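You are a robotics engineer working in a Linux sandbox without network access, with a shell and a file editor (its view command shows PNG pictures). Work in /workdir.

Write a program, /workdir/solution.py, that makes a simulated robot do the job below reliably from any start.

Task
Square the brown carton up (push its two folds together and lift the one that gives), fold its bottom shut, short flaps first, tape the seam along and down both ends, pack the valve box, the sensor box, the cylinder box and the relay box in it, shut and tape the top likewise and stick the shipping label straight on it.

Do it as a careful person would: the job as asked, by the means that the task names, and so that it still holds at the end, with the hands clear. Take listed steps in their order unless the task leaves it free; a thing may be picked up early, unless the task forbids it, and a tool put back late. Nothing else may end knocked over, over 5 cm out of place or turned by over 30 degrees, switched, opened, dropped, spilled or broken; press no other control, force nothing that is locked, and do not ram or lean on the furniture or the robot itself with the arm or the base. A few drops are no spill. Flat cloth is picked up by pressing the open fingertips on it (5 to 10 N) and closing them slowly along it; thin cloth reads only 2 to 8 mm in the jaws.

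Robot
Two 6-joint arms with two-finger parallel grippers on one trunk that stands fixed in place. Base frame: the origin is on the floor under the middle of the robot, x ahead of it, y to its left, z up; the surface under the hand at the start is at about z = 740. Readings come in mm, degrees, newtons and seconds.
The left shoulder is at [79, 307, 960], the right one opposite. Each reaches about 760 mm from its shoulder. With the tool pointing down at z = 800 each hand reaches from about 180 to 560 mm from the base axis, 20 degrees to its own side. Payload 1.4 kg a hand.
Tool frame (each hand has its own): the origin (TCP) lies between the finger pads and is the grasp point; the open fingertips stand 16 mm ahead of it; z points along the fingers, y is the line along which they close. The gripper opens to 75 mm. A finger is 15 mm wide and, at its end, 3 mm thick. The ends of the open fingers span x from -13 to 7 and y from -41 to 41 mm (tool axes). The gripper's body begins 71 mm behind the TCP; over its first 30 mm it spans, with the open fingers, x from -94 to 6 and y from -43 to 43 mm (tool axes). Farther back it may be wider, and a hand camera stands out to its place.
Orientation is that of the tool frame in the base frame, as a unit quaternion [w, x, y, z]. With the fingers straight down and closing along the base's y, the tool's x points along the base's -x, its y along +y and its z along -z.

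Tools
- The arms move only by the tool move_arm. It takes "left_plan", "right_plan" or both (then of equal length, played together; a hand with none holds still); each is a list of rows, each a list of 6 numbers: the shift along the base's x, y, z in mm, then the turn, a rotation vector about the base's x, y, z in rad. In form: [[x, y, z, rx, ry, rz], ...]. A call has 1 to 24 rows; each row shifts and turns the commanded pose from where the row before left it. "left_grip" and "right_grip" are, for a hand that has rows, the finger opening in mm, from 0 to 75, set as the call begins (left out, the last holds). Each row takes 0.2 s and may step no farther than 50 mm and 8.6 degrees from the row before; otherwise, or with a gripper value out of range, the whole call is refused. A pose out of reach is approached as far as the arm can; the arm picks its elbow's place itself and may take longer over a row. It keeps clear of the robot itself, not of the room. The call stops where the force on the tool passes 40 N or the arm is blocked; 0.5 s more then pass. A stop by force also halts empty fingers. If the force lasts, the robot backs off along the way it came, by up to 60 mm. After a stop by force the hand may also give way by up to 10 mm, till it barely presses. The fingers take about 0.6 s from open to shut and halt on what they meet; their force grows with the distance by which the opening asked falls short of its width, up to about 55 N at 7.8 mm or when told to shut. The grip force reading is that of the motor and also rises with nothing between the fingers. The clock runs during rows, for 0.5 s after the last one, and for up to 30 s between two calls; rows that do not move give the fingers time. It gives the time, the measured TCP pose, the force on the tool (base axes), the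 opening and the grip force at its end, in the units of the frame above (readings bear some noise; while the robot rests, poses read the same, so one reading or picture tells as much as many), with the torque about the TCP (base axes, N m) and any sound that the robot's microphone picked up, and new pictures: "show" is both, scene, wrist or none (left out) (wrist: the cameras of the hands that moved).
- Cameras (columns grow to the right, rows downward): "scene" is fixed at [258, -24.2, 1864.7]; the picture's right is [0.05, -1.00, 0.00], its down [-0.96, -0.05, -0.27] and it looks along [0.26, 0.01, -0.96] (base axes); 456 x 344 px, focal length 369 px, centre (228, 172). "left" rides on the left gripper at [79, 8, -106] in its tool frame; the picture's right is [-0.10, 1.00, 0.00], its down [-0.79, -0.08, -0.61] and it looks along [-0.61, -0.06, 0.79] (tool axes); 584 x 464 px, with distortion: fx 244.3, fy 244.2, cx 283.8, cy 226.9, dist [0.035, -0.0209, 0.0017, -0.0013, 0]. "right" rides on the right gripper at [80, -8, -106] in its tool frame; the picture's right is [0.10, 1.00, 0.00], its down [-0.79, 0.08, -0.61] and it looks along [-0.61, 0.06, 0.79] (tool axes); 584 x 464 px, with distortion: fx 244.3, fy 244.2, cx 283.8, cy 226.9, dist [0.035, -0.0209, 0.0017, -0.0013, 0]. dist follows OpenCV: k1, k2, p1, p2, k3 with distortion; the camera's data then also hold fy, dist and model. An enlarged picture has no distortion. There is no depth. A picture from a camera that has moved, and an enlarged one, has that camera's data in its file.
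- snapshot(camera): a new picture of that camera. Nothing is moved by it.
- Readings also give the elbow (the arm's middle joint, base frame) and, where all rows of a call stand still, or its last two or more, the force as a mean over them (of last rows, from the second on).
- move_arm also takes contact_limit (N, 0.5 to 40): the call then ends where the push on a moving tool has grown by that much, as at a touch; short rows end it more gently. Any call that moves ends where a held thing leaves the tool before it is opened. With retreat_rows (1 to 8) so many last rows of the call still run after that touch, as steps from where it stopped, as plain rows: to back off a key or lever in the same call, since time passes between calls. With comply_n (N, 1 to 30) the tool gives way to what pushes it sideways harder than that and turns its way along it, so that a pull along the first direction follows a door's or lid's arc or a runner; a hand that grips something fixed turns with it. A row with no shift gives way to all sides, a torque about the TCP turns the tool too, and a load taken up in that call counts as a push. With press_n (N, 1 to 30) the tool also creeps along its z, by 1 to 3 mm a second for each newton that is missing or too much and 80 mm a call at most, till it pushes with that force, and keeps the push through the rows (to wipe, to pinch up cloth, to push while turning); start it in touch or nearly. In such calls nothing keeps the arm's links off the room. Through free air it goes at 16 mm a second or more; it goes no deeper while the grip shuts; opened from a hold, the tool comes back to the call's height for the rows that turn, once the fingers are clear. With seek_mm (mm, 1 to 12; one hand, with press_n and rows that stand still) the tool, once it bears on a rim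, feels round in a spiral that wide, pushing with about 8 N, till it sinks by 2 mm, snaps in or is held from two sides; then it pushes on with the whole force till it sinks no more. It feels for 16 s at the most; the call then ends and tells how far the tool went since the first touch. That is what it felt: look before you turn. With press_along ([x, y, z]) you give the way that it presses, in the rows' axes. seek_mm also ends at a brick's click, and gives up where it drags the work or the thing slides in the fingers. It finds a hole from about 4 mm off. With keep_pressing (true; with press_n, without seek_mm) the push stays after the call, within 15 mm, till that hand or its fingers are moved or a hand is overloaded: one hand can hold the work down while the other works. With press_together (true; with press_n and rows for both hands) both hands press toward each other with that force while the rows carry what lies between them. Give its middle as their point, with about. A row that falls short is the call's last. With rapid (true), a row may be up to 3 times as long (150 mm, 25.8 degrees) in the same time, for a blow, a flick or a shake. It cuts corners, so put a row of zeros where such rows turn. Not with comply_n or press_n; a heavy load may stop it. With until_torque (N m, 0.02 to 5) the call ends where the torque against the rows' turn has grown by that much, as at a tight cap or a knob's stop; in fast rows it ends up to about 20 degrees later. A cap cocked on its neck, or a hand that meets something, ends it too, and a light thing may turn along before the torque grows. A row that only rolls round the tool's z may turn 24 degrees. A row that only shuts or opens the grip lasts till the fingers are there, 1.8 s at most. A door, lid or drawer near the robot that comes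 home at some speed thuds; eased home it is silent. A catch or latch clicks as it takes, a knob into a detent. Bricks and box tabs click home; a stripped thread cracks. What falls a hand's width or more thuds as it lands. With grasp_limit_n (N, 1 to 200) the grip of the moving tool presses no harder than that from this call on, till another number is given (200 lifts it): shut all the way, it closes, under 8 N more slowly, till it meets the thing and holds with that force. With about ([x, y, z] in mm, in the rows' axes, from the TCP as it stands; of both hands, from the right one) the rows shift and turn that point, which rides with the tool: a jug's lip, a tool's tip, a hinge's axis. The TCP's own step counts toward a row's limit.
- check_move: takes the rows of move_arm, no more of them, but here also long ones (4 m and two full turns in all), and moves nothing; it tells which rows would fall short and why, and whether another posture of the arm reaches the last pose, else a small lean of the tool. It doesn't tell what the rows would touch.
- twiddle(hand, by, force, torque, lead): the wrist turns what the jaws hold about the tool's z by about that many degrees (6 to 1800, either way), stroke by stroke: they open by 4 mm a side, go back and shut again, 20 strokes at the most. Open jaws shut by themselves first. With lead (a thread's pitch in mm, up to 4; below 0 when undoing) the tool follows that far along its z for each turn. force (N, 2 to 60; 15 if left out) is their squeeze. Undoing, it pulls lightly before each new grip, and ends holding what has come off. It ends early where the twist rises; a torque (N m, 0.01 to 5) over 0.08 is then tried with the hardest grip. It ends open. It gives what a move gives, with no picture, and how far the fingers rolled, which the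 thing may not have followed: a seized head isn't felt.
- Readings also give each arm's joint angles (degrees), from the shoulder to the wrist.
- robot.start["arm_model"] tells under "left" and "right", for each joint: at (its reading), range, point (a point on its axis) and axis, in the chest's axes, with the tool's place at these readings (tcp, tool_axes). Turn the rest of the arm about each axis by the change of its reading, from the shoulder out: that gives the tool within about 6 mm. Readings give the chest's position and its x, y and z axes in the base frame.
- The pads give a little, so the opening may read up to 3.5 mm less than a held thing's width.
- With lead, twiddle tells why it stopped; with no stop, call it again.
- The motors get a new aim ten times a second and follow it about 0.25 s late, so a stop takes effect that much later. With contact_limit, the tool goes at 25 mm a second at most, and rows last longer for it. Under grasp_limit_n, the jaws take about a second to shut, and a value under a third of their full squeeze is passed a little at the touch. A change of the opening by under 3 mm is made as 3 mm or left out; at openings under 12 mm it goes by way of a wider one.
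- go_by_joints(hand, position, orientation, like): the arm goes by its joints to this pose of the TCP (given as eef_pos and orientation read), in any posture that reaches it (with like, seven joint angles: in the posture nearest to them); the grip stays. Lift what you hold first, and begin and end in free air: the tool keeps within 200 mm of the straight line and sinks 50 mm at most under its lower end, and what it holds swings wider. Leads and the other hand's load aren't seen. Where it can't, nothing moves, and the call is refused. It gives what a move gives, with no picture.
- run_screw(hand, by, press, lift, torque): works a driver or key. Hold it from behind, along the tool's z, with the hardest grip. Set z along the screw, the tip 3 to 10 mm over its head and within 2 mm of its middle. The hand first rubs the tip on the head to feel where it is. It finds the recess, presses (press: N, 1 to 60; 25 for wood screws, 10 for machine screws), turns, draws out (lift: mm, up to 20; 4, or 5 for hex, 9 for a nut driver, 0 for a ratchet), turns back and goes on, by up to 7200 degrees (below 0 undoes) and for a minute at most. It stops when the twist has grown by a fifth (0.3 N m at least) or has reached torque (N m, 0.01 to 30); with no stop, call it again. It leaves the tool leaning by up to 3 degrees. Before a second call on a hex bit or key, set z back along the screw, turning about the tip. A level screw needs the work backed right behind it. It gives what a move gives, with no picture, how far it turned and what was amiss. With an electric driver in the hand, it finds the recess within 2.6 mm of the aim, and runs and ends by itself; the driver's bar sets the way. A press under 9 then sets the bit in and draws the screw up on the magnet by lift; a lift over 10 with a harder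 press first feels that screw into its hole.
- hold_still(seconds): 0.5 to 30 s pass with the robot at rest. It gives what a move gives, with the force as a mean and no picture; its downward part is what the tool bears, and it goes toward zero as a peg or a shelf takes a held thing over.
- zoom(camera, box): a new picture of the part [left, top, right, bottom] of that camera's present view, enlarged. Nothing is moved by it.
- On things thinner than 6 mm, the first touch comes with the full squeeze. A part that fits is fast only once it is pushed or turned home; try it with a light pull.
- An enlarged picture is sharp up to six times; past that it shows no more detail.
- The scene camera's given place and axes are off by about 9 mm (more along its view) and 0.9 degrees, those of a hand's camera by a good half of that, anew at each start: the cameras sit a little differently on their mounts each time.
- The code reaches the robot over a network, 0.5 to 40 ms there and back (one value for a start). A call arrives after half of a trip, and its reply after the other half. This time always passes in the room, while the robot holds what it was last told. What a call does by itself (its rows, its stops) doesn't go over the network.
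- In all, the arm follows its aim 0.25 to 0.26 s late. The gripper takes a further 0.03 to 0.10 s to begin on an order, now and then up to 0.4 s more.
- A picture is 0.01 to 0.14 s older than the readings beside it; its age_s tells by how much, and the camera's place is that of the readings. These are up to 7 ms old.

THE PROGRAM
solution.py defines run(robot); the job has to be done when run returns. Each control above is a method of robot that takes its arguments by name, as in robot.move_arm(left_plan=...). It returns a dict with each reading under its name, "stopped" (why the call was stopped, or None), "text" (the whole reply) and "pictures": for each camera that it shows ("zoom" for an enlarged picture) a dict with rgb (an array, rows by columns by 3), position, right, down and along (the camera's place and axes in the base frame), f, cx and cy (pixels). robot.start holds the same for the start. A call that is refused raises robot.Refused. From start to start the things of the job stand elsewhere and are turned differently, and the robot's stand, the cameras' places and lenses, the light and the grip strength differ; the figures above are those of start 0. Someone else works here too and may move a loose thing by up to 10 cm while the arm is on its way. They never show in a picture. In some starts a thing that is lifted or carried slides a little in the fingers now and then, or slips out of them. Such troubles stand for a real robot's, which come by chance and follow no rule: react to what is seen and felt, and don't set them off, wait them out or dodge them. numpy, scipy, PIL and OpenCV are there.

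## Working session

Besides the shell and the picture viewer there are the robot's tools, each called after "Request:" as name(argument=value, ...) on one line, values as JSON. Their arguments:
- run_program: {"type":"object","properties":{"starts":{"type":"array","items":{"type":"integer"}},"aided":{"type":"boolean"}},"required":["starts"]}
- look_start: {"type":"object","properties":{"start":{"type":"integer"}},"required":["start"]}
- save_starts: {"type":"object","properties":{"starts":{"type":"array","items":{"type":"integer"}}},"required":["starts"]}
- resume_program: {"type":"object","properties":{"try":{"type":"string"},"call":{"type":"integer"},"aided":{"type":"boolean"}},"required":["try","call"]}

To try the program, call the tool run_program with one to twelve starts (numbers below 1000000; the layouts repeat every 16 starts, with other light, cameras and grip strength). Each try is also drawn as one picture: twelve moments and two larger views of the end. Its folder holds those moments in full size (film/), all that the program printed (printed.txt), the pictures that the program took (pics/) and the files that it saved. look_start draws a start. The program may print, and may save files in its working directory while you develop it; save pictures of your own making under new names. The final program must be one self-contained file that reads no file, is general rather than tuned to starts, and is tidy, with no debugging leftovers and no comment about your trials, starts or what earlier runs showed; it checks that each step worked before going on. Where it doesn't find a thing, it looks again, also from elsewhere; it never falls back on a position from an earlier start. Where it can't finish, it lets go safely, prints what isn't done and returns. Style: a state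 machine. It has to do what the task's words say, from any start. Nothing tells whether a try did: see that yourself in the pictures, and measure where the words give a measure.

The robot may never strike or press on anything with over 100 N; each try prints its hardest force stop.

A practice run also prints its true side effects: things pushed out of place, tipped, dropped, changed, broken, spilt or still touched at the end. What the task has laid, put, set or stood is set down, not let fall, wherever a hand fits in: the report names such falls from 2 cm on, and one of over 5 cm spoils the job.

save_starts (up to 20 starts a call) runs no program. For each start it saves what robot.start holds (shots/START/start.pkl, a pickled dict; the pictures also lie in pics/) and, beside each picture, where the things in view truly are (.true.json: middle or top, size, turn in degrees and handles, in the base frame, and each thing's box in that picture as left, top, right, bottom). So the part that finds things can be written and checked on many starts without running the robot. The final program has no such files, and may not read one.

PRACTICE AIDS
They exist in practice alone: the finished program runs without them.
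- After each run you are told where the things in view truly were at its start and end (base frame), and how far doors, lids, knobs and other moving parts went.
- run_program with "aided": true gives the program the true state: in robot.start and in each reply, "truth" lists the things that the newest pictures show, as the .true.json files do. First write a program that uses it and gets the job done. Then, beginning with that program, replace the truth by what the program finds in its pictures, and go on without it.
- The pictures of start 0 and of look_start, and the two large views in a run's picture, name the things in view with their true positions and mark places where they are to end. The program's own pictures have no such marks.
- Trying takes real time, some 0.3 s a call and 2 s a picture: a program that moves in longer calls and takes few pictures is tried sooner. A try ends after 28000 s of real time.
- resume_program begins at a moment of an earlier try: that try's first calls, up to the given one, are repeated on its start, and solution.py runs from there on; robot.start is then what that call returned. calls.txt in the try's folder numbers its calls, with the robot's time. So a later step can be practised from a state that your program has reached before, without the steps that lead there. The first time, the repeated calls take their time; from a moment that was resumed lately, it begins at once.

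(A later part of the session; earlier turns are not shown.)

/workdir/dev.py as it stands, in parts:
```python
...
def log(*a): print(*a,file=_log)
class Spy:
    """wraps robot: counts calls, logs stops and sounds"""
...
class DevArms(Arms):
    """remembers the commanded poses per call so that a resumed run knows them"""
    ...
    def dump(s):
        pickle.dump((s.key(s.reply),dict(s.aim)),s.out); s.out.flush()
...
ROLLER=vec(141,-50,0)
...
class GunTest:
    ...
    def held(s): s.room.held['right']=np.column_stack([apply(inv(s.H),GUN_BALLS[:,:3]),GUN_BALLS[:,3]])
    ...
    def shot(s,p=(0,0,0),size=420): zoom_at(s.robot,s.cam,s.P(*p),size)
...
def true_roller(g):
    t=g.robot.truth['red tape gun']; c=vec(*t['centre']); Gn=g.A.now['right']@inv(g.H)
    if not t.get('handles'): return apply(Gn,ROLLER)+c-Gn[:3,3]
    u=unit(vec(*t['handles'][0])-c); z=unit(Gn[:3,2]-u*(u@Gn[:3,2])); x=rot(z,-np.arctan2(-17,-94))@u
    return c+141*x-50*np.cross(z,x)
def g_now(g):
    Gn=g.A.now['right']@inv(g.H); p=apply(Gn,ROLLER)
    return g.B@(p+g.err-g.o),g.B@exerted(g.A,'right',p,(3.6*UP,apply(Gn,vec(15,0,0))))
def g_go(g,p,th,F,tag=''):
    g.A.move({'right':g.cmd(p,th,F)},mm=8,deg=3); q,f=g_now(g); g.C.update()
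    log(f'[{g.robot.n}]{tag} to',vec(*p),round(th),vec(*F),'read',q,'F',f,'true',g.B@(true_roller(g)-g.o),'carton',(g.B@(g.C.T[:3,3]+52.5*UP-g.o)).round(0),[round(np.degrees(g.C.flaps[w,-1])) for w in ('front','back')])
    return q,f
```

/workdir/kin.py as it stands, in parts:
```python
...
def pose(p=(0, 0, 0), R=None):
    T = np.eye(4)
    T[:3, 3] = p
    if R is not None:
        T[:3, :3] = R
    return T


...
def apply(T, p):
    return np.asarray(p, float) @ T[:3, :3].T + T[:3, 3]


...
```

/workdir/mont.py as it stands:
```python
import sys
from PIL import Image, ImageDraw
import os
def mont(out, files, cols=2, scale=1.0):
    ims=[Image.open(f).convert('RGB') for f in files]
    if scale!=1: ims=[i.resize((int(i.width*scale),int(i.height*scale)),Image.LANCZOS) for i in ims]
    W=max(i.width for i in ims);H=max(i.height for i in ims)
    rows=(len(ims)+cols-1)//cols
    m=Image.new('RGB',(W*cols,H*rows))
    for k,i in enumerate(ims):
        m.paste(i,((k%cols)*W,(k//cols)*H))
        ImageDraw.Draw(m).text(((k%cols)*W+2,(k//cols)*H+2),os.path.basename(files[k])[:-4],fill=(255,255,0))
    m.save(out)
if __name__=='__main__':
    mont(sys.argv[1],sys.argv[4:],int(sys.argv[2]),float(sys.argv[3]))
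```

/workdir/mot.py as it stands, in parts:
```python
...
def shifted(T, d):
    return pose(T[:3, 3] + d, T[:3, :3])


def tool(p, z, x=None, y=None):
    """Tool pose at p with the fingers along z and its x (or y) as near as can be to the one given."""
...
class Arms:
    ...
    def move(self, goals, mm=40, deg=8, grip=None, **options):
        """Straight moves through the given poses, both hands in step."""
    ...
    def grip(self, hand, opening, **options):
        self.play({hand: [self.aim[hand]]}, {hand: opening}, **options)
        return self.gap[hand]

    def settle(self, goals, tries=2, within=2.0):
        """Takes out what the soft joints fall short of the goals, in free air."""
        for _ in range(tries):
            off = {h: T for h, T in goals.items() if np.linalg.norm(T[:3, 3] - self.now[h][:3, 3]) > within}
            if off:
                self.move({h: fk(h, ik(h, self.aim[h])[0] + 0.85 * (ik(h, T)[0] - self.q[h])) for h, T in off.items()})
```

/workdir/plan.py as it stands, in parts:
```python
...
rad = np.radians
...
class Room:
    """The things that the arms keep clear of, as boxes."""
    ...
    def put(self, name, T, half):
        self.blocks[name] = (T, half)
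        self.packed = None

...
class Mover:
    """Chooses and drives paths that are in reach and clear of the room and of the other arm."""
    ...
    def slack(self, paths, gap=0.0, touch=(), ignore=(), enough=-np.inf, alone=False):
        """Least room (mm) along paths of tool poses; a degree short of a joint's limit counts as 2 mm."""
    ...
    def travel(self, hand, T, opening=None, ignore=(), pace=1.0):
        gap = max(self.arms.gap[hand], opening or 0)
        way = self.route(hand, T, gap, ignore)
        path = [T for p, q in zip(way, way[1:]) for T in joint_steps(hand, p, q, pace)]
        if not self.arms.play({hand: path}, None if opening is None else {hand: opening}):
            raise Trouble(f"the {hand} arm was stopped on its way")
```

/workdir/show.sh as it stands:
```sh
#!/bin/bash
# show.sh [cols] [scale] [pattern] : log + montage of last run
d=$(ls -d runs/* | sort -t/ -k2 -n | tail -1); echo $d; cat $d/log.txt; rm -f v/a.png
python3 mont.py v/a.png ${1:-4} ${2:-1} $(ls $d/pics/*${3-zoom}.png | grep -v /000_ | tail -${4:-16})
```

View /workdir/v/a.png

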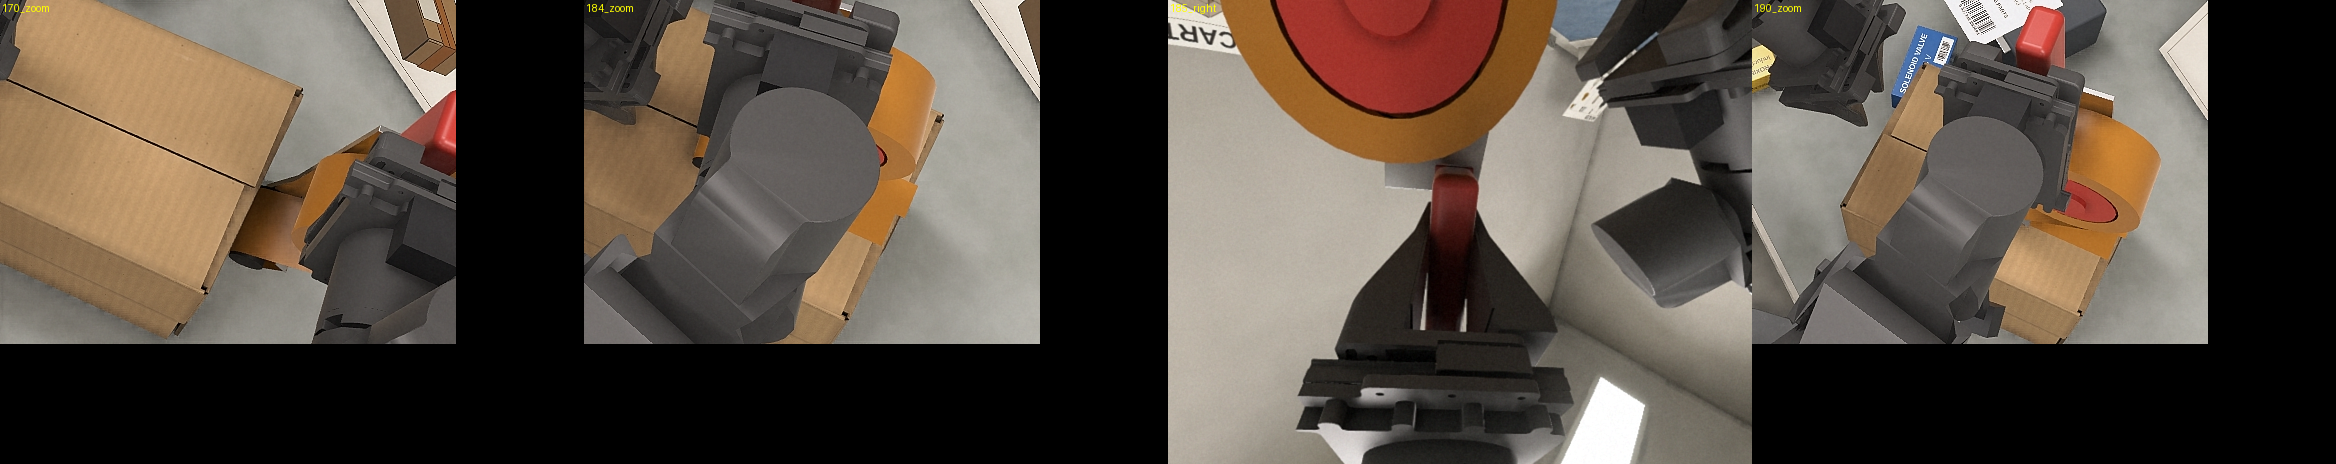

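```bash
cd /workdir; tail -2 runs/043_start5/calls.txt; cat > solution.py <<'EOF'
import sys; sys.path.insert(0,'/workdir')
from dev import *
def run(robot):
    g=GunTest(robot); A,M,C=g.A,g.M,g.C; g.held()
    go=lambda *a: g_go(g,*a)
    M.travel('left',tool(vec(300,400,900),vec(-.1,-.1,-1),x=vec(-.3,1,0)))
    g.err=true_roller(g)-apply(A.now['right']@inv(g.H),ROLLER); log(g.B@g.err)
    q,f=g_now(g)
    for s,th in ((0,80),(20,70),(45,60),(70,50),(90,40),(105,35)):
        q,f=go((s,0,q[2]),th,(max(f[0],2.5),f[1],-5))
    q,f=go((118,0,9),35,(1,f[1],-4))
    q,f=go((126,0,0),35,(-1,0,-3))
    for z in (-12,-24,-36,-48,-56):
        q,f=go((126,0,z),35,(-2,f[1],f[2]))
    g.shot((110,0,0),300); g.robot.snapshot(camera='left')
    for th in (45,55,65,75):
        q,f=go((126+max(0,th-49)*.45,0,-56),th,(-1,0,-2))
        if 'snap' in A.reply['text']: break
    g.robot.snapshot(camera='left')
    q,f=go((170,0,-56),th,(0,0,0)); g.robot.snapshot(camera='left')
    q,f=go((170,0,40),th,(0,0,0)); g.robot.snapshot(camera='left')
    q,f=go((-190,60,100),th,(0,0,0)); g.robot.snapshot(camera='left'); g.shot()
EOF
```

```text
147 196.5 s move_arm
148 196.5 s zoom
```

Request:
resume_program(try="043_start5", call=147, aided=true)

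```text
start 5: the program ran to its end; ended at 241 s after 30 calls; force stops 0; side effects: pk gun is still touched; picture: runs/044_start5/film.png
truly, at the start (base frame, mm): brown carton middle [420.0, -105.0, 742.0], turned -90.0 degrees; valve box middle [462.0, 112.0, 758.0], turned 30.0 degrees; brown carton inside top [375.0, -105.0, 818.0], turned -90.0 degrees; sensor box middle [295.0, 196.0, 754.0], turned 174.0 degrees; cylinder box middle [303.0, 260.0, 756.0], turned 0.0 degrees; relay box middle [389.0, 335.0, 757.0], turned -121.0 degrees; shipping label middle [565.0, 110.0, 815.0], turned -90.0 degrees; brown carton left bottom flap middle [335.0, -70.0, 748.0], turned to 0.0 degrees (shut 90.0, open 0.0); brown carton front bottom flap middle [331.0, -105.0, 742.0], turned to 0.0 degrees (shut 90.0, open 0.0); brown carton left wall middle [420.0, -70.0, 748.0], turned to 2.0 degrees (shut 90.0, open 0.0); brown carton back bottom flap middle [331.0, -255.0, 751.0], turned to 0.0 degrees (shut 90.0, open 0.0); brown carton left top flap middle [505.0, -70.0, 748.0], turned to 0.0 degrees (shut 90.0, open 0.0); brown carton front top flap middle [509.0, -105.0, 742.0], turned to 0.0 degrees (shut 90.0, open 0.0); brown carton back wall middle [420.0, -255.0, 751.0], turned to 178.0 degrees (shut 90.0, open 0.0); label feeder middle [596.0, 110.0, 777.0], turned -90.0 degrees; brown carton back top flap middle [509.0, -255.0, 751.0], turned to 0.0 degrees (shut 90.0, open 0.0)
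truly, at the end (base frame, mm): brown carton middle [397.0, -162.0, 866.0], turned -51.0 degrees; valve box middle [468.0, 103.0, 758.0], turned 42.0 degrees; brown carton inside top [456.0, -113.0, 911.0], turned -51.0 degrees; sensor box middle [295.0, 196.0, 754.0], turned 174.0 degrees; cylinder box middle [303.0, 260.0, 756.0], turned 0.0 degrees; relay box middle [389.0, 335.0, 757.0], turned -121.0 degrees; shipping label middle [565.0, 110.0, 815.0], turned -90.0 degrees; red tape gun middle [496.0, -274.0, 1160.0], turned -48.0 degrees; brown carton front bottom flap middle [426.0, -138.0, 917.0], turned to 90.5 degrees (shut 90.0, open 0.0); brown carton back bottom flap middle [490.0, -94.0, 917.0], turned to 90.3 degrees (shut 90.0, open 0.0); brown carton left bottom flap middle [410.0, -59.0, 907.0], turned to 98.7 degrees (shut 90.0, open 0.0); brown carton back wall middle [520.0, -70.0, 866.0], turned to 92.6 degrees (shut 90.0, open 0.0); brown carton left wall middle [388.0, -29.0, 866.0], turned to 87.4 degrees (shut 90.0, open 0.0); label feeder middle [596.0, 110.0, 777.0], turned -90.0 degrees; brown carton front top flap middle [397.0, -161.0, 778.0], turned to 0.6 degrees (shut 90.0, open 0.0)
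truly, parts that move: brown carton left bottom flap turns from 90 (shut) to 0 (open) degrees: 0 at the start, 0 to 99 on the way, 98.7 at the end; brown carton front bottom flap turns from 90 (shut) to 0 (open) degrees: 0 at the start, 0 to 90.6 on the way, 90.5 at the end; brown carton left wall turns from 90 (shut) to 0 (open) degrees: 2 at the start, 2 to 87.5 on the way, 87.4 at the end; brown carton back bottom flap turns from 90 (shut) to 0 (open) degrees: 0 at the start, 0 to 90.4 on the way, 90.3 at the end; brown carton left top flap turns from 90 (shut) to 0 (open) degrees: 0 at the start, 0 to 1 on the way, 0.9 at the end; brown carton front top flap turns from 90 (shut) to 0 (open) degrees: 0 at the start, 0 to 0.9 on the way, 0.6 at the end; brown carton back wall turns from 90 (shut) to 0 (open) degrees: 178 at the start, 92.5 to 178 on the way, 92.6 at the end; brown carton back top flap turns from 90 (shut) to 0 (open) degrees: 0 at the start, 0 to 1.1 on the way, 1.1 at the end
```

```bash
cd /workdir; ./show.sh 3 1 '' 6
```

```text
runs/044_start5
resumed 0.8000000000000718 /workdir/runs/043_start5/aims.pkl
[1]  carton [438. -85. 866.] yaw 126 cant -0 roll 180 shear 88 bb=90 fb=90 lb=99 rb=92
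[-12.1  -7.4   2.9]
   [3] move_arm: heard: rip
[3] to [ 0.   0.  11.4] 80 [ 2.5 -0.5 -5. ] read [26.5 -1.9 11.9] F [ 0.8 -0.6 -5.2] true [22.8 -2.1 12.3] carton [ 0. -0. -0.] [90, 90]
   [4] move_arm: heard: rip
[4] to [20.   0.  11.9] 70 [ 2.5 -0.6 -5. ] read [55.8 -0.5 10.6] F [-0.4 -3.2 -7.2] true [50.5 -0.3 12.6] carton [ 0. -0. -0.] [90, 90]
   [5] move_arm: heard: rip
[5] to [45.   0.  10.6] 60 [ 2.5 -3.2 -5. ] read [ 93.6 -15.3   9.5] F [-0.6 -3.5 -5.2] true [ 88.9 -17.5  12.8] carton [ 0. -0. -0.] [90, 90]
[6] to [70.   0.   9.5] 50 [ 2.5 -3.5 -5. ] read [130.9 -15.2 -14.8] F [-0.6 -1.5 -1.1] true [129.9 -19.3 -11.1] carton [ 0. -0. -0.] [90, 90]
[7] to [ 90.    0.  -14.8] 40 [ 2.5 -1.5 -5. ] read [144.4 -15.2 -44.9] F [-0.5 -0.7 -0.2] true [145.4 -23.7 -38.1] carton [ 0. -0.  0.] [90, 90]
[8] to [105.    0.  -44.9] 35 [ 2.5 -0.7 -5. ] read [154.2 -13.2 -75.6] F [-0.5 -1.1  0.3] true [156.7 -22.6 -68.8] carton [ 0. -0.  0.] [90, 90]
[9] to [118.   0.   9.] 35 [ 1.  -1.1 -4. ] read [149.6 -10.5 -30.7] F [0.5 0.9 1.1] true [147.6 -24.6 -27. ] carton [ 0. -0.  0.] [90, 90]
[10] to [126.   0.   0.] 35 [-1.  0. -3.] read [127.1   2.7 -17.5] F [-0.   0.5  0.1] true [126.3 -11.5 -12.7] carton [-1. -0. -0.] [90, 90]
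[11] to [126.   0. -12.] 35 [-2.   0.5  0.1] read [110.2   8.   -2.1] F [-0.5  0.4 -0.2] true [110.4  -7.7   4. ] carton [-11.   2.   0.] [90, 90]
[12] to [126.   0. -24.] 35 [-2.   0.4 -0.2] read [109.    8.6 -11.4] F [-0.6  0.2 -0.8] true [110.2  -6.3  -5. ] carton [-16.   2.   0.] [90, 90]
[13] to [126.   0. -36.] 35 [-2.   0.2 -0.8] read [109.4   8.4 -27.2] F [-0.8 -0.  -1.5] true [111.   -6.8 -21. ] carton [-16.   2.   0.] [90, 90]
[14] to [126.   0. -48.] 35 [-2.  -0.  -1.5] read [110.2  10.3 -41.8] F [-0.9 -0.7 -1.6] true [110.9  -4.1 -35.2] carton [-16.   2.   0.] [90, 90]
[15] to [126.   0. -56.] 35 [-2.  -0.7 -1.6] read [114.6   6.3 -51.4] F [-1.3 -1.  -1.8] true [115.7  -8.3 -45.3] carton [-16.   2.   0.] [90, 90]
[18] to [126.   0. -56.] 45 [-1.  0. -2.] read [120.8   6.  -66.8] F [-0.4 -0.2 -1.3] true [119.6  -5.8 -65.4] carton [-16.   2.   0.] [90, 90]
[19] to [128.7   0.  -56. ] 55 [-1.  0. -2.] read [117.8  11.7 -68.1] F [-0.3 -0.6 -1.1] true [115.2   2.5 -68.3] carton [-16.   2.   0.] [90, 90]
[20] to [133.2   0.  -56. ] 65 [-1.  0. -2.] read [124.9   9.7 -68.1] F [-0.2 -0.1 -1.6] true [118.7   1.8 -70.3] carton [-20.   2.   0.] [90, 90]
   [21] move_arm: heard: snap
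[21] to [137.7   0.  -56. ] 75 [-1.  0. -2.] read [126.6  10.4 -68.2] F [ 0.   0.  -1.2] true [121.9   4.5 -74.2] carton [-37.   2.  -0.] [90, 90]
[23] to [170.   0. -56.] 75 [0. 0. 0.] read [166.4   8.8 -62.1] F [-0.  -0.9 -0.3] true [159.1   4.2 -68.4] carton [-37.   2.  -0.] [90, 90]
[25] to [170.   0.  40.] 75 [0. 0. 0.] read [170.3   2.5  33. ] F [0.2 0.9 1.1] true [162.2  -0.8  25.6] carton [-37.   2.  -0.] [90, 90]
[28] to [-190.   60.  100.] 75 [0. 0. 0.] read [-185.    63.8   96.5] F [ 0.  -0.7 -0.3] true [-179.2   60.5   91.8] carton [-37.   2.  -0.] [90, 90]
```

View /workdir/v/a.png

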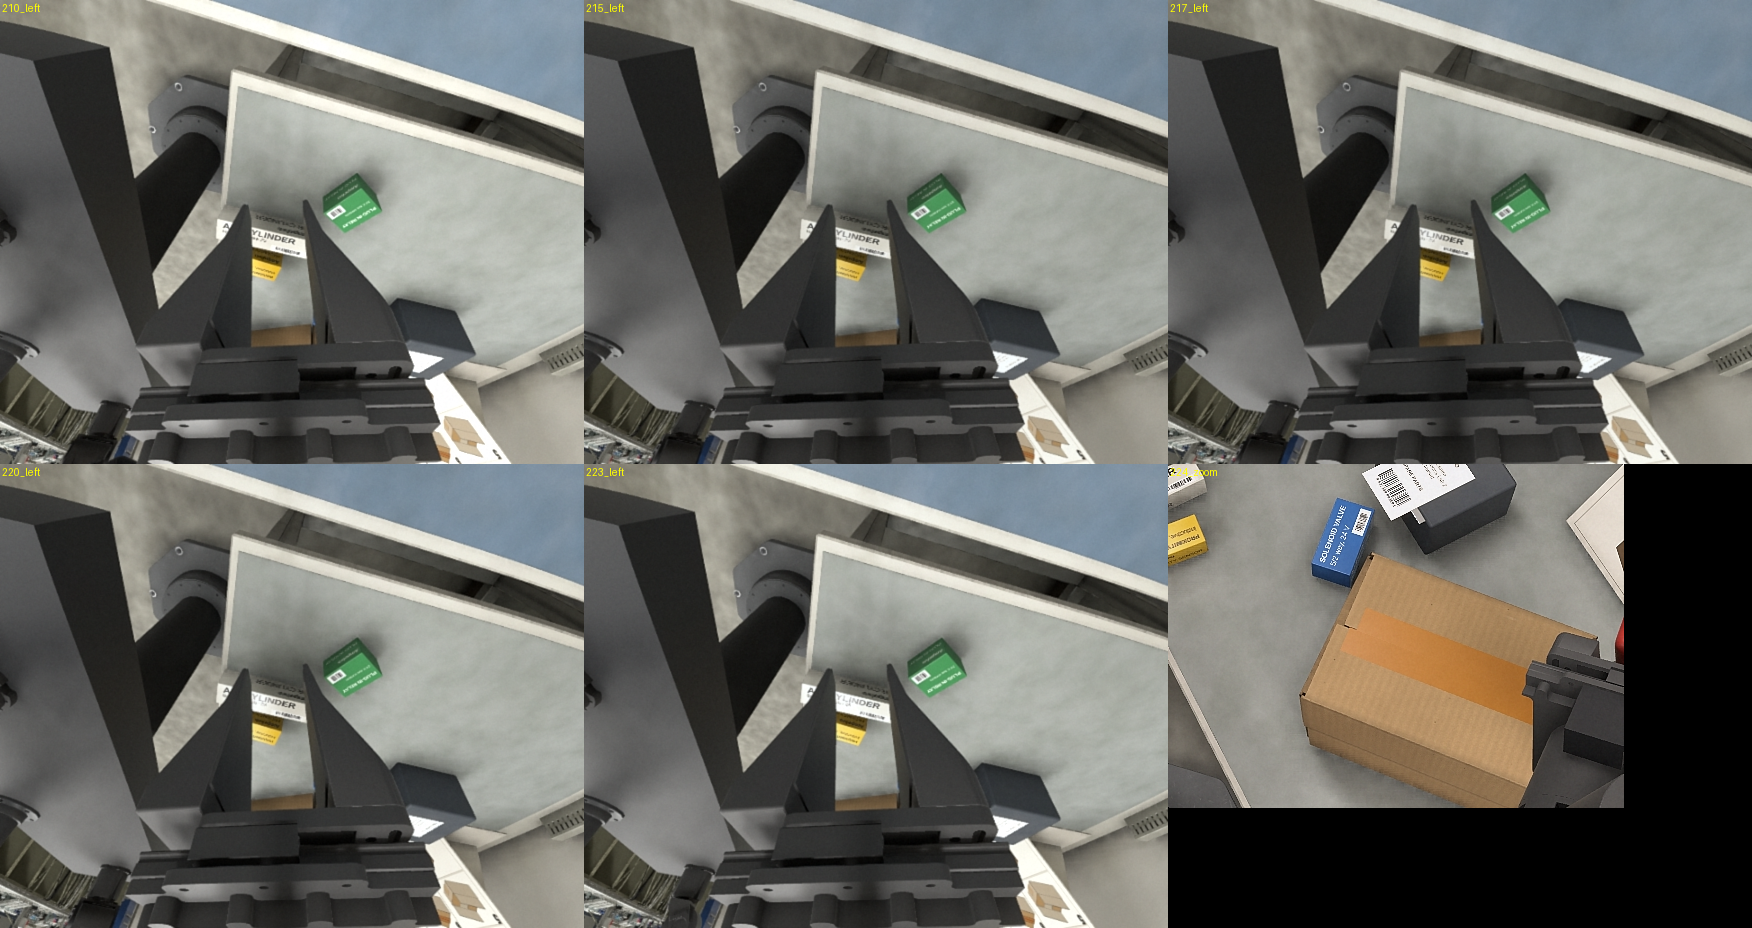

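```bash
cd /workdir
cat > t.py <<'EOF'
import json,glob,numpy as np,cv2
S=.42
def px(x,y): return (int((450-y)*S),int((850-x)*S))
tiles=[]
for n in range(16):
    th={}
    for f in glob.glob(f'shots/{n}/**/*.true.json',recursive=True):
        for t in json.load(open(f))['things']: th[t['name']]=t
    im=np.full((int(700*S),int(1150*S),3),255,np.uint8)
    for x in range(200,900,100): cv2.line(im,px(x,450),px(x,-700),(225,)*3 if x!=400 else (170,)*3)
    for y in range(-700,500,100): cv2.line(im,px(150,y),px(850,y),(225,)*3 if y else (170,)*3)
    def box(c,sz,yaw,col,off=(0,0)):
        a=np.radians(yaw); R=np.array([[np.cos(a),-np.sin(a)],[np.sin(a),np.cos(a)]])
        P=[np.array(c[:2])+R@(np.array(off)+np.array([i*sz[0],j*sz[1]])/2) for i,j in((1,1),(1,-1),(-1,-1),(-1,1))]
        cv2.fillPoly(im,[np.array([px(*p) for p in P])],col)
    c=th['brown carton']; box(c['centre'],(370,251),c['yaw'],(90,140,190),(75,0))
    for k,col in (('label feeder',(70,70,70)),('valve box',(200,80,0)),('sensor box',(0,210,230)),('cylinder box',(170,170,170)),('relay box',(0,160,0)),('shipping label',(255,0,255)),('red tape gun',(0,0,220))):
        if k in th: box(th[k]['centre'],th[k]['size'],th[k]['yaw'],col)
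        elif k=='label feeder': t=th['shipping label']; box(t['centre'],(120,118),t['yaw'],col,(0,31))
    cv2.putText(im,str(n),(5,20),0,.7,(0,0,0),2); cv2.rectangle(im,(0,0),(im.shape[1]-1,im.shape[0]-1),(0,0,0))
    tiles.append(im)
cv2.imwrite('v/a.png',np.vstack([np.hstack(tiles[i:i+4]) for i in range(0,16,4)]))
EOF
python3 t.py; cp t.py laymap.py; python3 mont.py v/b.png 4 1 $(for i in $(seq 0 15); do ls shots/$i/pics/*scene.png; done)
```

```text
Traceback (most recent call last):
  File "/workdir/t.py", line 16, in <module>
    c=th['brown carton']; box(c['centre'],(370,251),c['yaw'],(90,140,190),(75,0))
      ~~^^^^^^^^^^^^^^^^
KeyError: 'brown carton'
```

View /workdir/v/a.png

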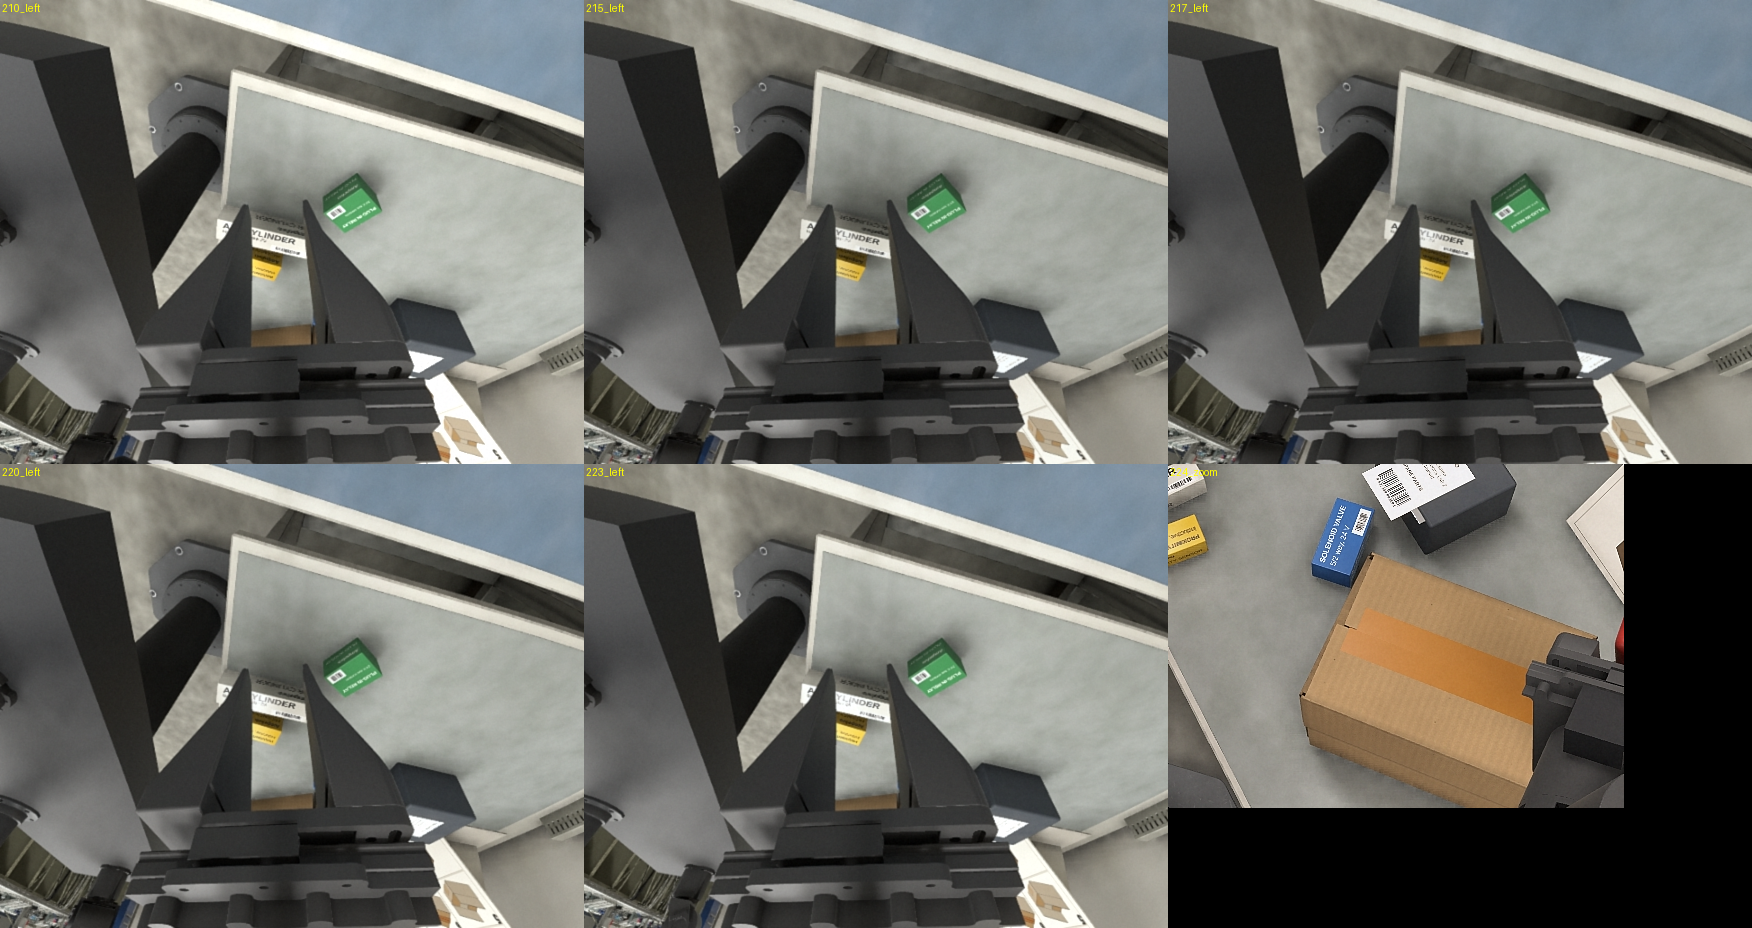

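View /workdir/v/b.png

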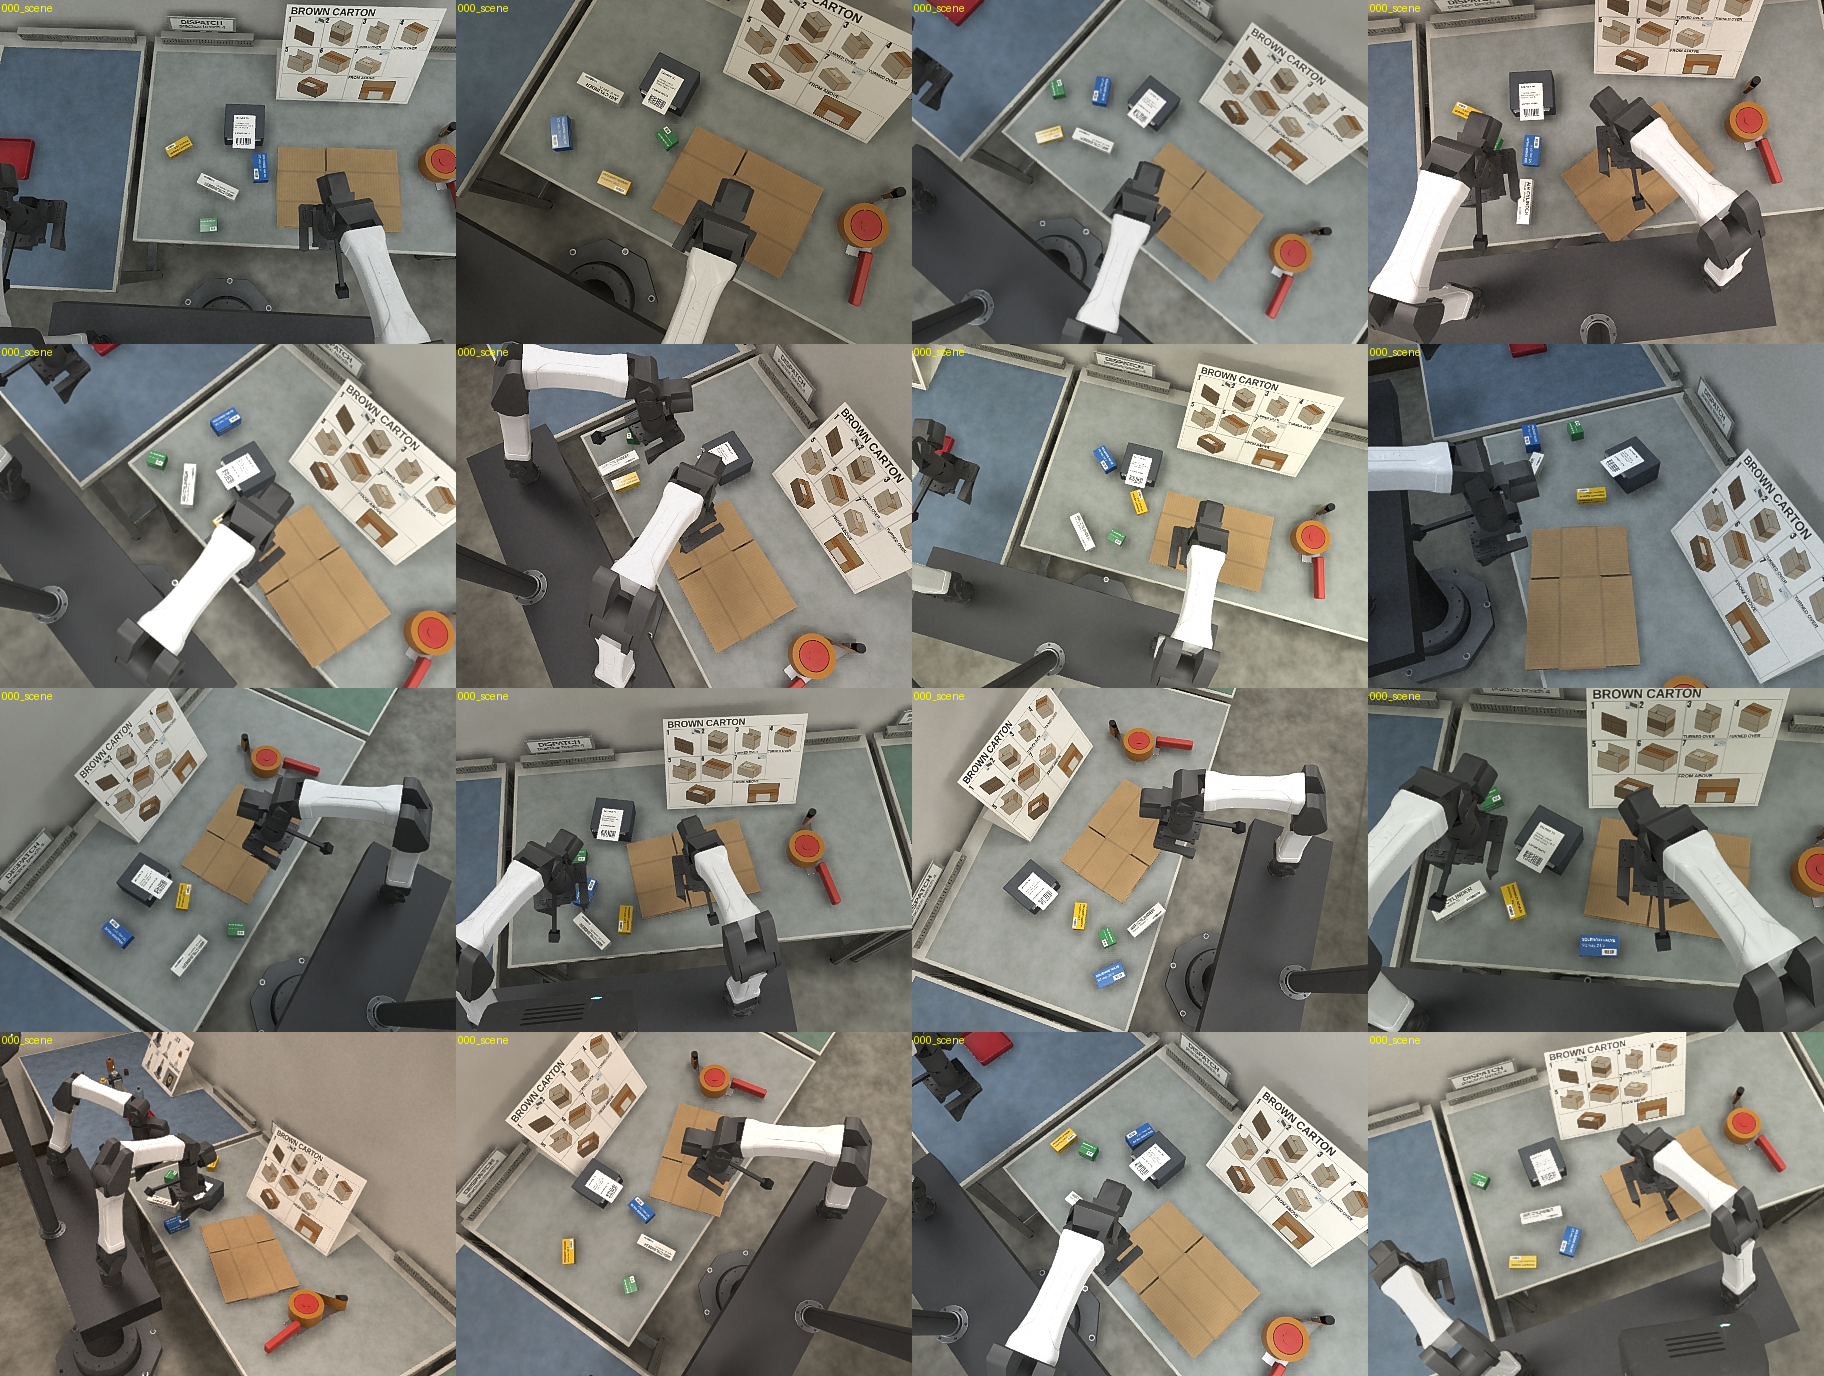

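```bash
cd /workdir; cat > laymap.py <<'EOF'
import json,glob,numpy as np,cv2,pickle
S=.36
def px(x,y): return (int((500-y)*S),int((900-x)*S))
tiles=[]; ALL={}
for n in range(16):
    th={}
    for f in glob.glob(f'shots/{n}/**/*.true.json',recursive=True):
        for t in json.load(open(f))['things']: th[t['name']]=t
    ALL[n]=th
    cam=pickle.load(open(f'shots/{n}/start.pkl','rb'))['pictures']['scene']
    v,u=np.mgrid[:int(780*S),:int(1300*S)]; P=np.dstack([900-v/S,500-u/S,740+0*u])-cam['position']; z=P@cam['along']
    im=cv2.remap(np.ascontiguousarray(cam['rgb'][...,::-1]),(cam['cx']+cam['f']*(P@cam['right'])/z).astype('f4'),(cam['cy']+cam['f']*(P@cam['down'])/z).astype('f4'),cv2.INTER_LINEAR)
    ov=im.copy()
    for x in range(200,900,100): cv2.line(ov,px(x,500),px(x,-800),(255,)*3 if x!=400 else (0,255,255))
    for y in range(-700,500,100): cv2.line(ov,px(100,y),px(900,y),(255,)*3 if y else (0,255,255))
    im=cv2.addWeighted(im,.65,ov,.35,0)
    cv2.putText(im,str(n),(5,20),0,.7,(0,255,255),2)
    tiles.append(im); print(n,th.get('red tape gun',{}).get('centre'),th.get('label feeder',{}).get('centre'),th.get('shipping label',{}).get('centre'),np.round(cam['position']))
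cv2.imwrite('v/a.png',np.vstack([np.hstack(tiles[i:i+4]) for i in range(0,16,4)]))
pickle.dump(ALL,open('layouts.pkl','wb'))
EOF
python3 laymap.py
```

```text
0 None None [665.0, -40.0, 815.0] [ 258.  -24. 1865.]
1 None None [665.0, 10.0, 815.0] [ 348. -231. 1875.]
2 None [696.0, 10.0, 777.0] [665.0, 10.0, 815.0] [ 357. -209. 1880.]
3 None [597.0, 117.0, 777.0] [566.0, 118.0, 815.0] [ 190.  -19. 1832.]
4 None [565.0, -43.0, 777.0] [535.0, -37.0, 815.0] [ 200. -360. 1849.]
5 None [596.0, 110.0, 777.0] [565.0, 110.0, 815.0] [ 239. -316. 1786.]
6 None None [565.0, -90.0, 815.0] [ 185. -200. 1890.]
7 None None [740.0, -58.0, 815.0] [ 429. -766. 1722.]
8 None [696.0, 10.0, 777.0] [665.0, 10.0, 815.0] [ 294.  202. 1846.]
9 None [655.0, 3.0, 777.0] [624.0, 10.0, 815.0] [ -44. -138. 2101.]
10 None None [712.0, -17.0, 815.0] [ 359.  145. 1899.]
11 None [478.0, 95.0, 777.0] [450.0, 108.0, 815.0] [ 119.  -45. 1753.]
12 None [524.0, 3.0, 777.0] [497.0, -13.0, 815.0] [  -60. -1267.  1992.]
13 None [713.0, 14.0, 777.0] [682.0, 13.0, 815.0] [ 309.  128. 1845.]
14 None [646.0, 10.0, 777.0] [615.0, 10.0, 815.0] [ 292. -325. 1838.]
15 None [636.0, 68.0, 777.0] [605.0, 66.0, 815.0] [  31.  110. 2150.]
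```

View /workdir/v/a.png

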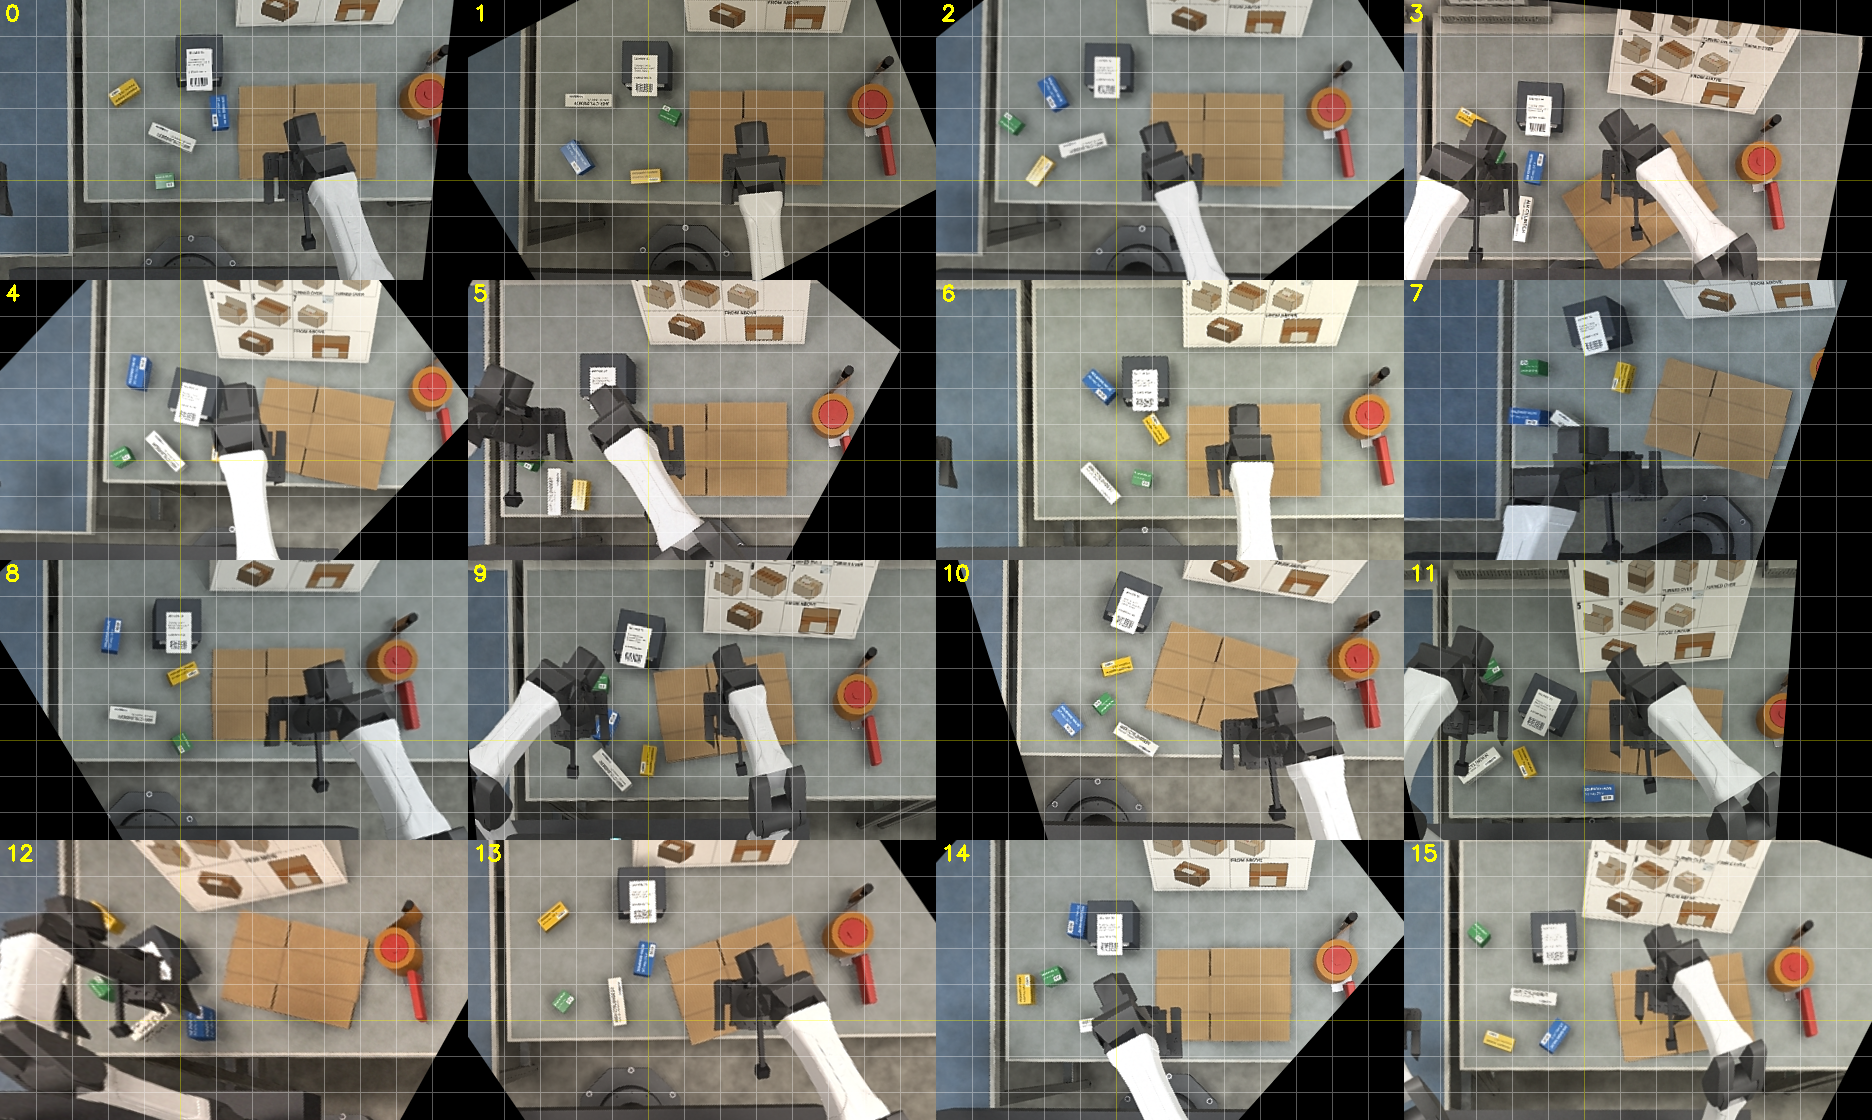

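```bash
cd /workdir; cat > solution.py <<'EOF'
import sys; sys.path.insert(0,'/workdir')
from dev import *
def run(robot):
    t0=time.time()
    robot=Spy(robot); A=DevArms(robot); room=Room(); M=Mover(A,room)
    room.put('stuff',pose((700,0,740)),vec(500,900,85)); room.put('card',pose((900,-300,740)),vec(240,300,350))
    M.travel('right',tool(vec(200,-650,950),-UP,x=vec(-.4,1,0)))
    M.travel('left',tool(vec(250,550,950),-UP,x=vec(-.6,-1,0)))
    robot.snapshot(camera='scene'); t=robot.truth['sensor box']; u=rz(rad(t['yaw']))[:,0]
    T=max((tool(vec(*t['centre'])+8*UP,-UP,x=s*u) for s in (1,-1)),key=lambda T:ik('left',T)[1])
    M.travel('left',shifted(T,110*UP),70); A.settle({'left':shifted(T,50*UP)},2); A.move({'left':shifted(A.aim['left'],-50*UP)},mm=15)
    A.grip('left',0,grasp_limit_n=25); A.move({'left':shifted(T,130*UP)},mm=25)
    rng=np.random.default_rng(1); data=[]
    while len(data)<45:
        p=vec(rng.uniform(300,550),rng.uniform(-200,200),rng.uniform(890,1020)); z=rng.normal(0,.6,3)+vec(.3,-.3,-1)
        T=tool(p,z,x=rng.normal(0,1,3))
        if M.slack({'left':[T]},gap=40)<25 or np.abs(ik('left',T)[0]-A.q['left']).max()>1.1: continue
        try: M.travel('left',T)
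        except Trouble: continue
        tr=[x for x in A.reply['truth'] if x['name']=='sensor box']
        if tr: data.append(dict(q=A.q['left'],aim=A.aim['left'],now=A.now['left'],t=tr[0],F=A.force['left'],tq=A.torque['left']))
        if robot.n>110: break
    pickle.dump(data,open('cal.pkl','wb')); log(len(data),A.reply['time'],t0,time.time()-t0)
EOF
```

```text
(no output)
```

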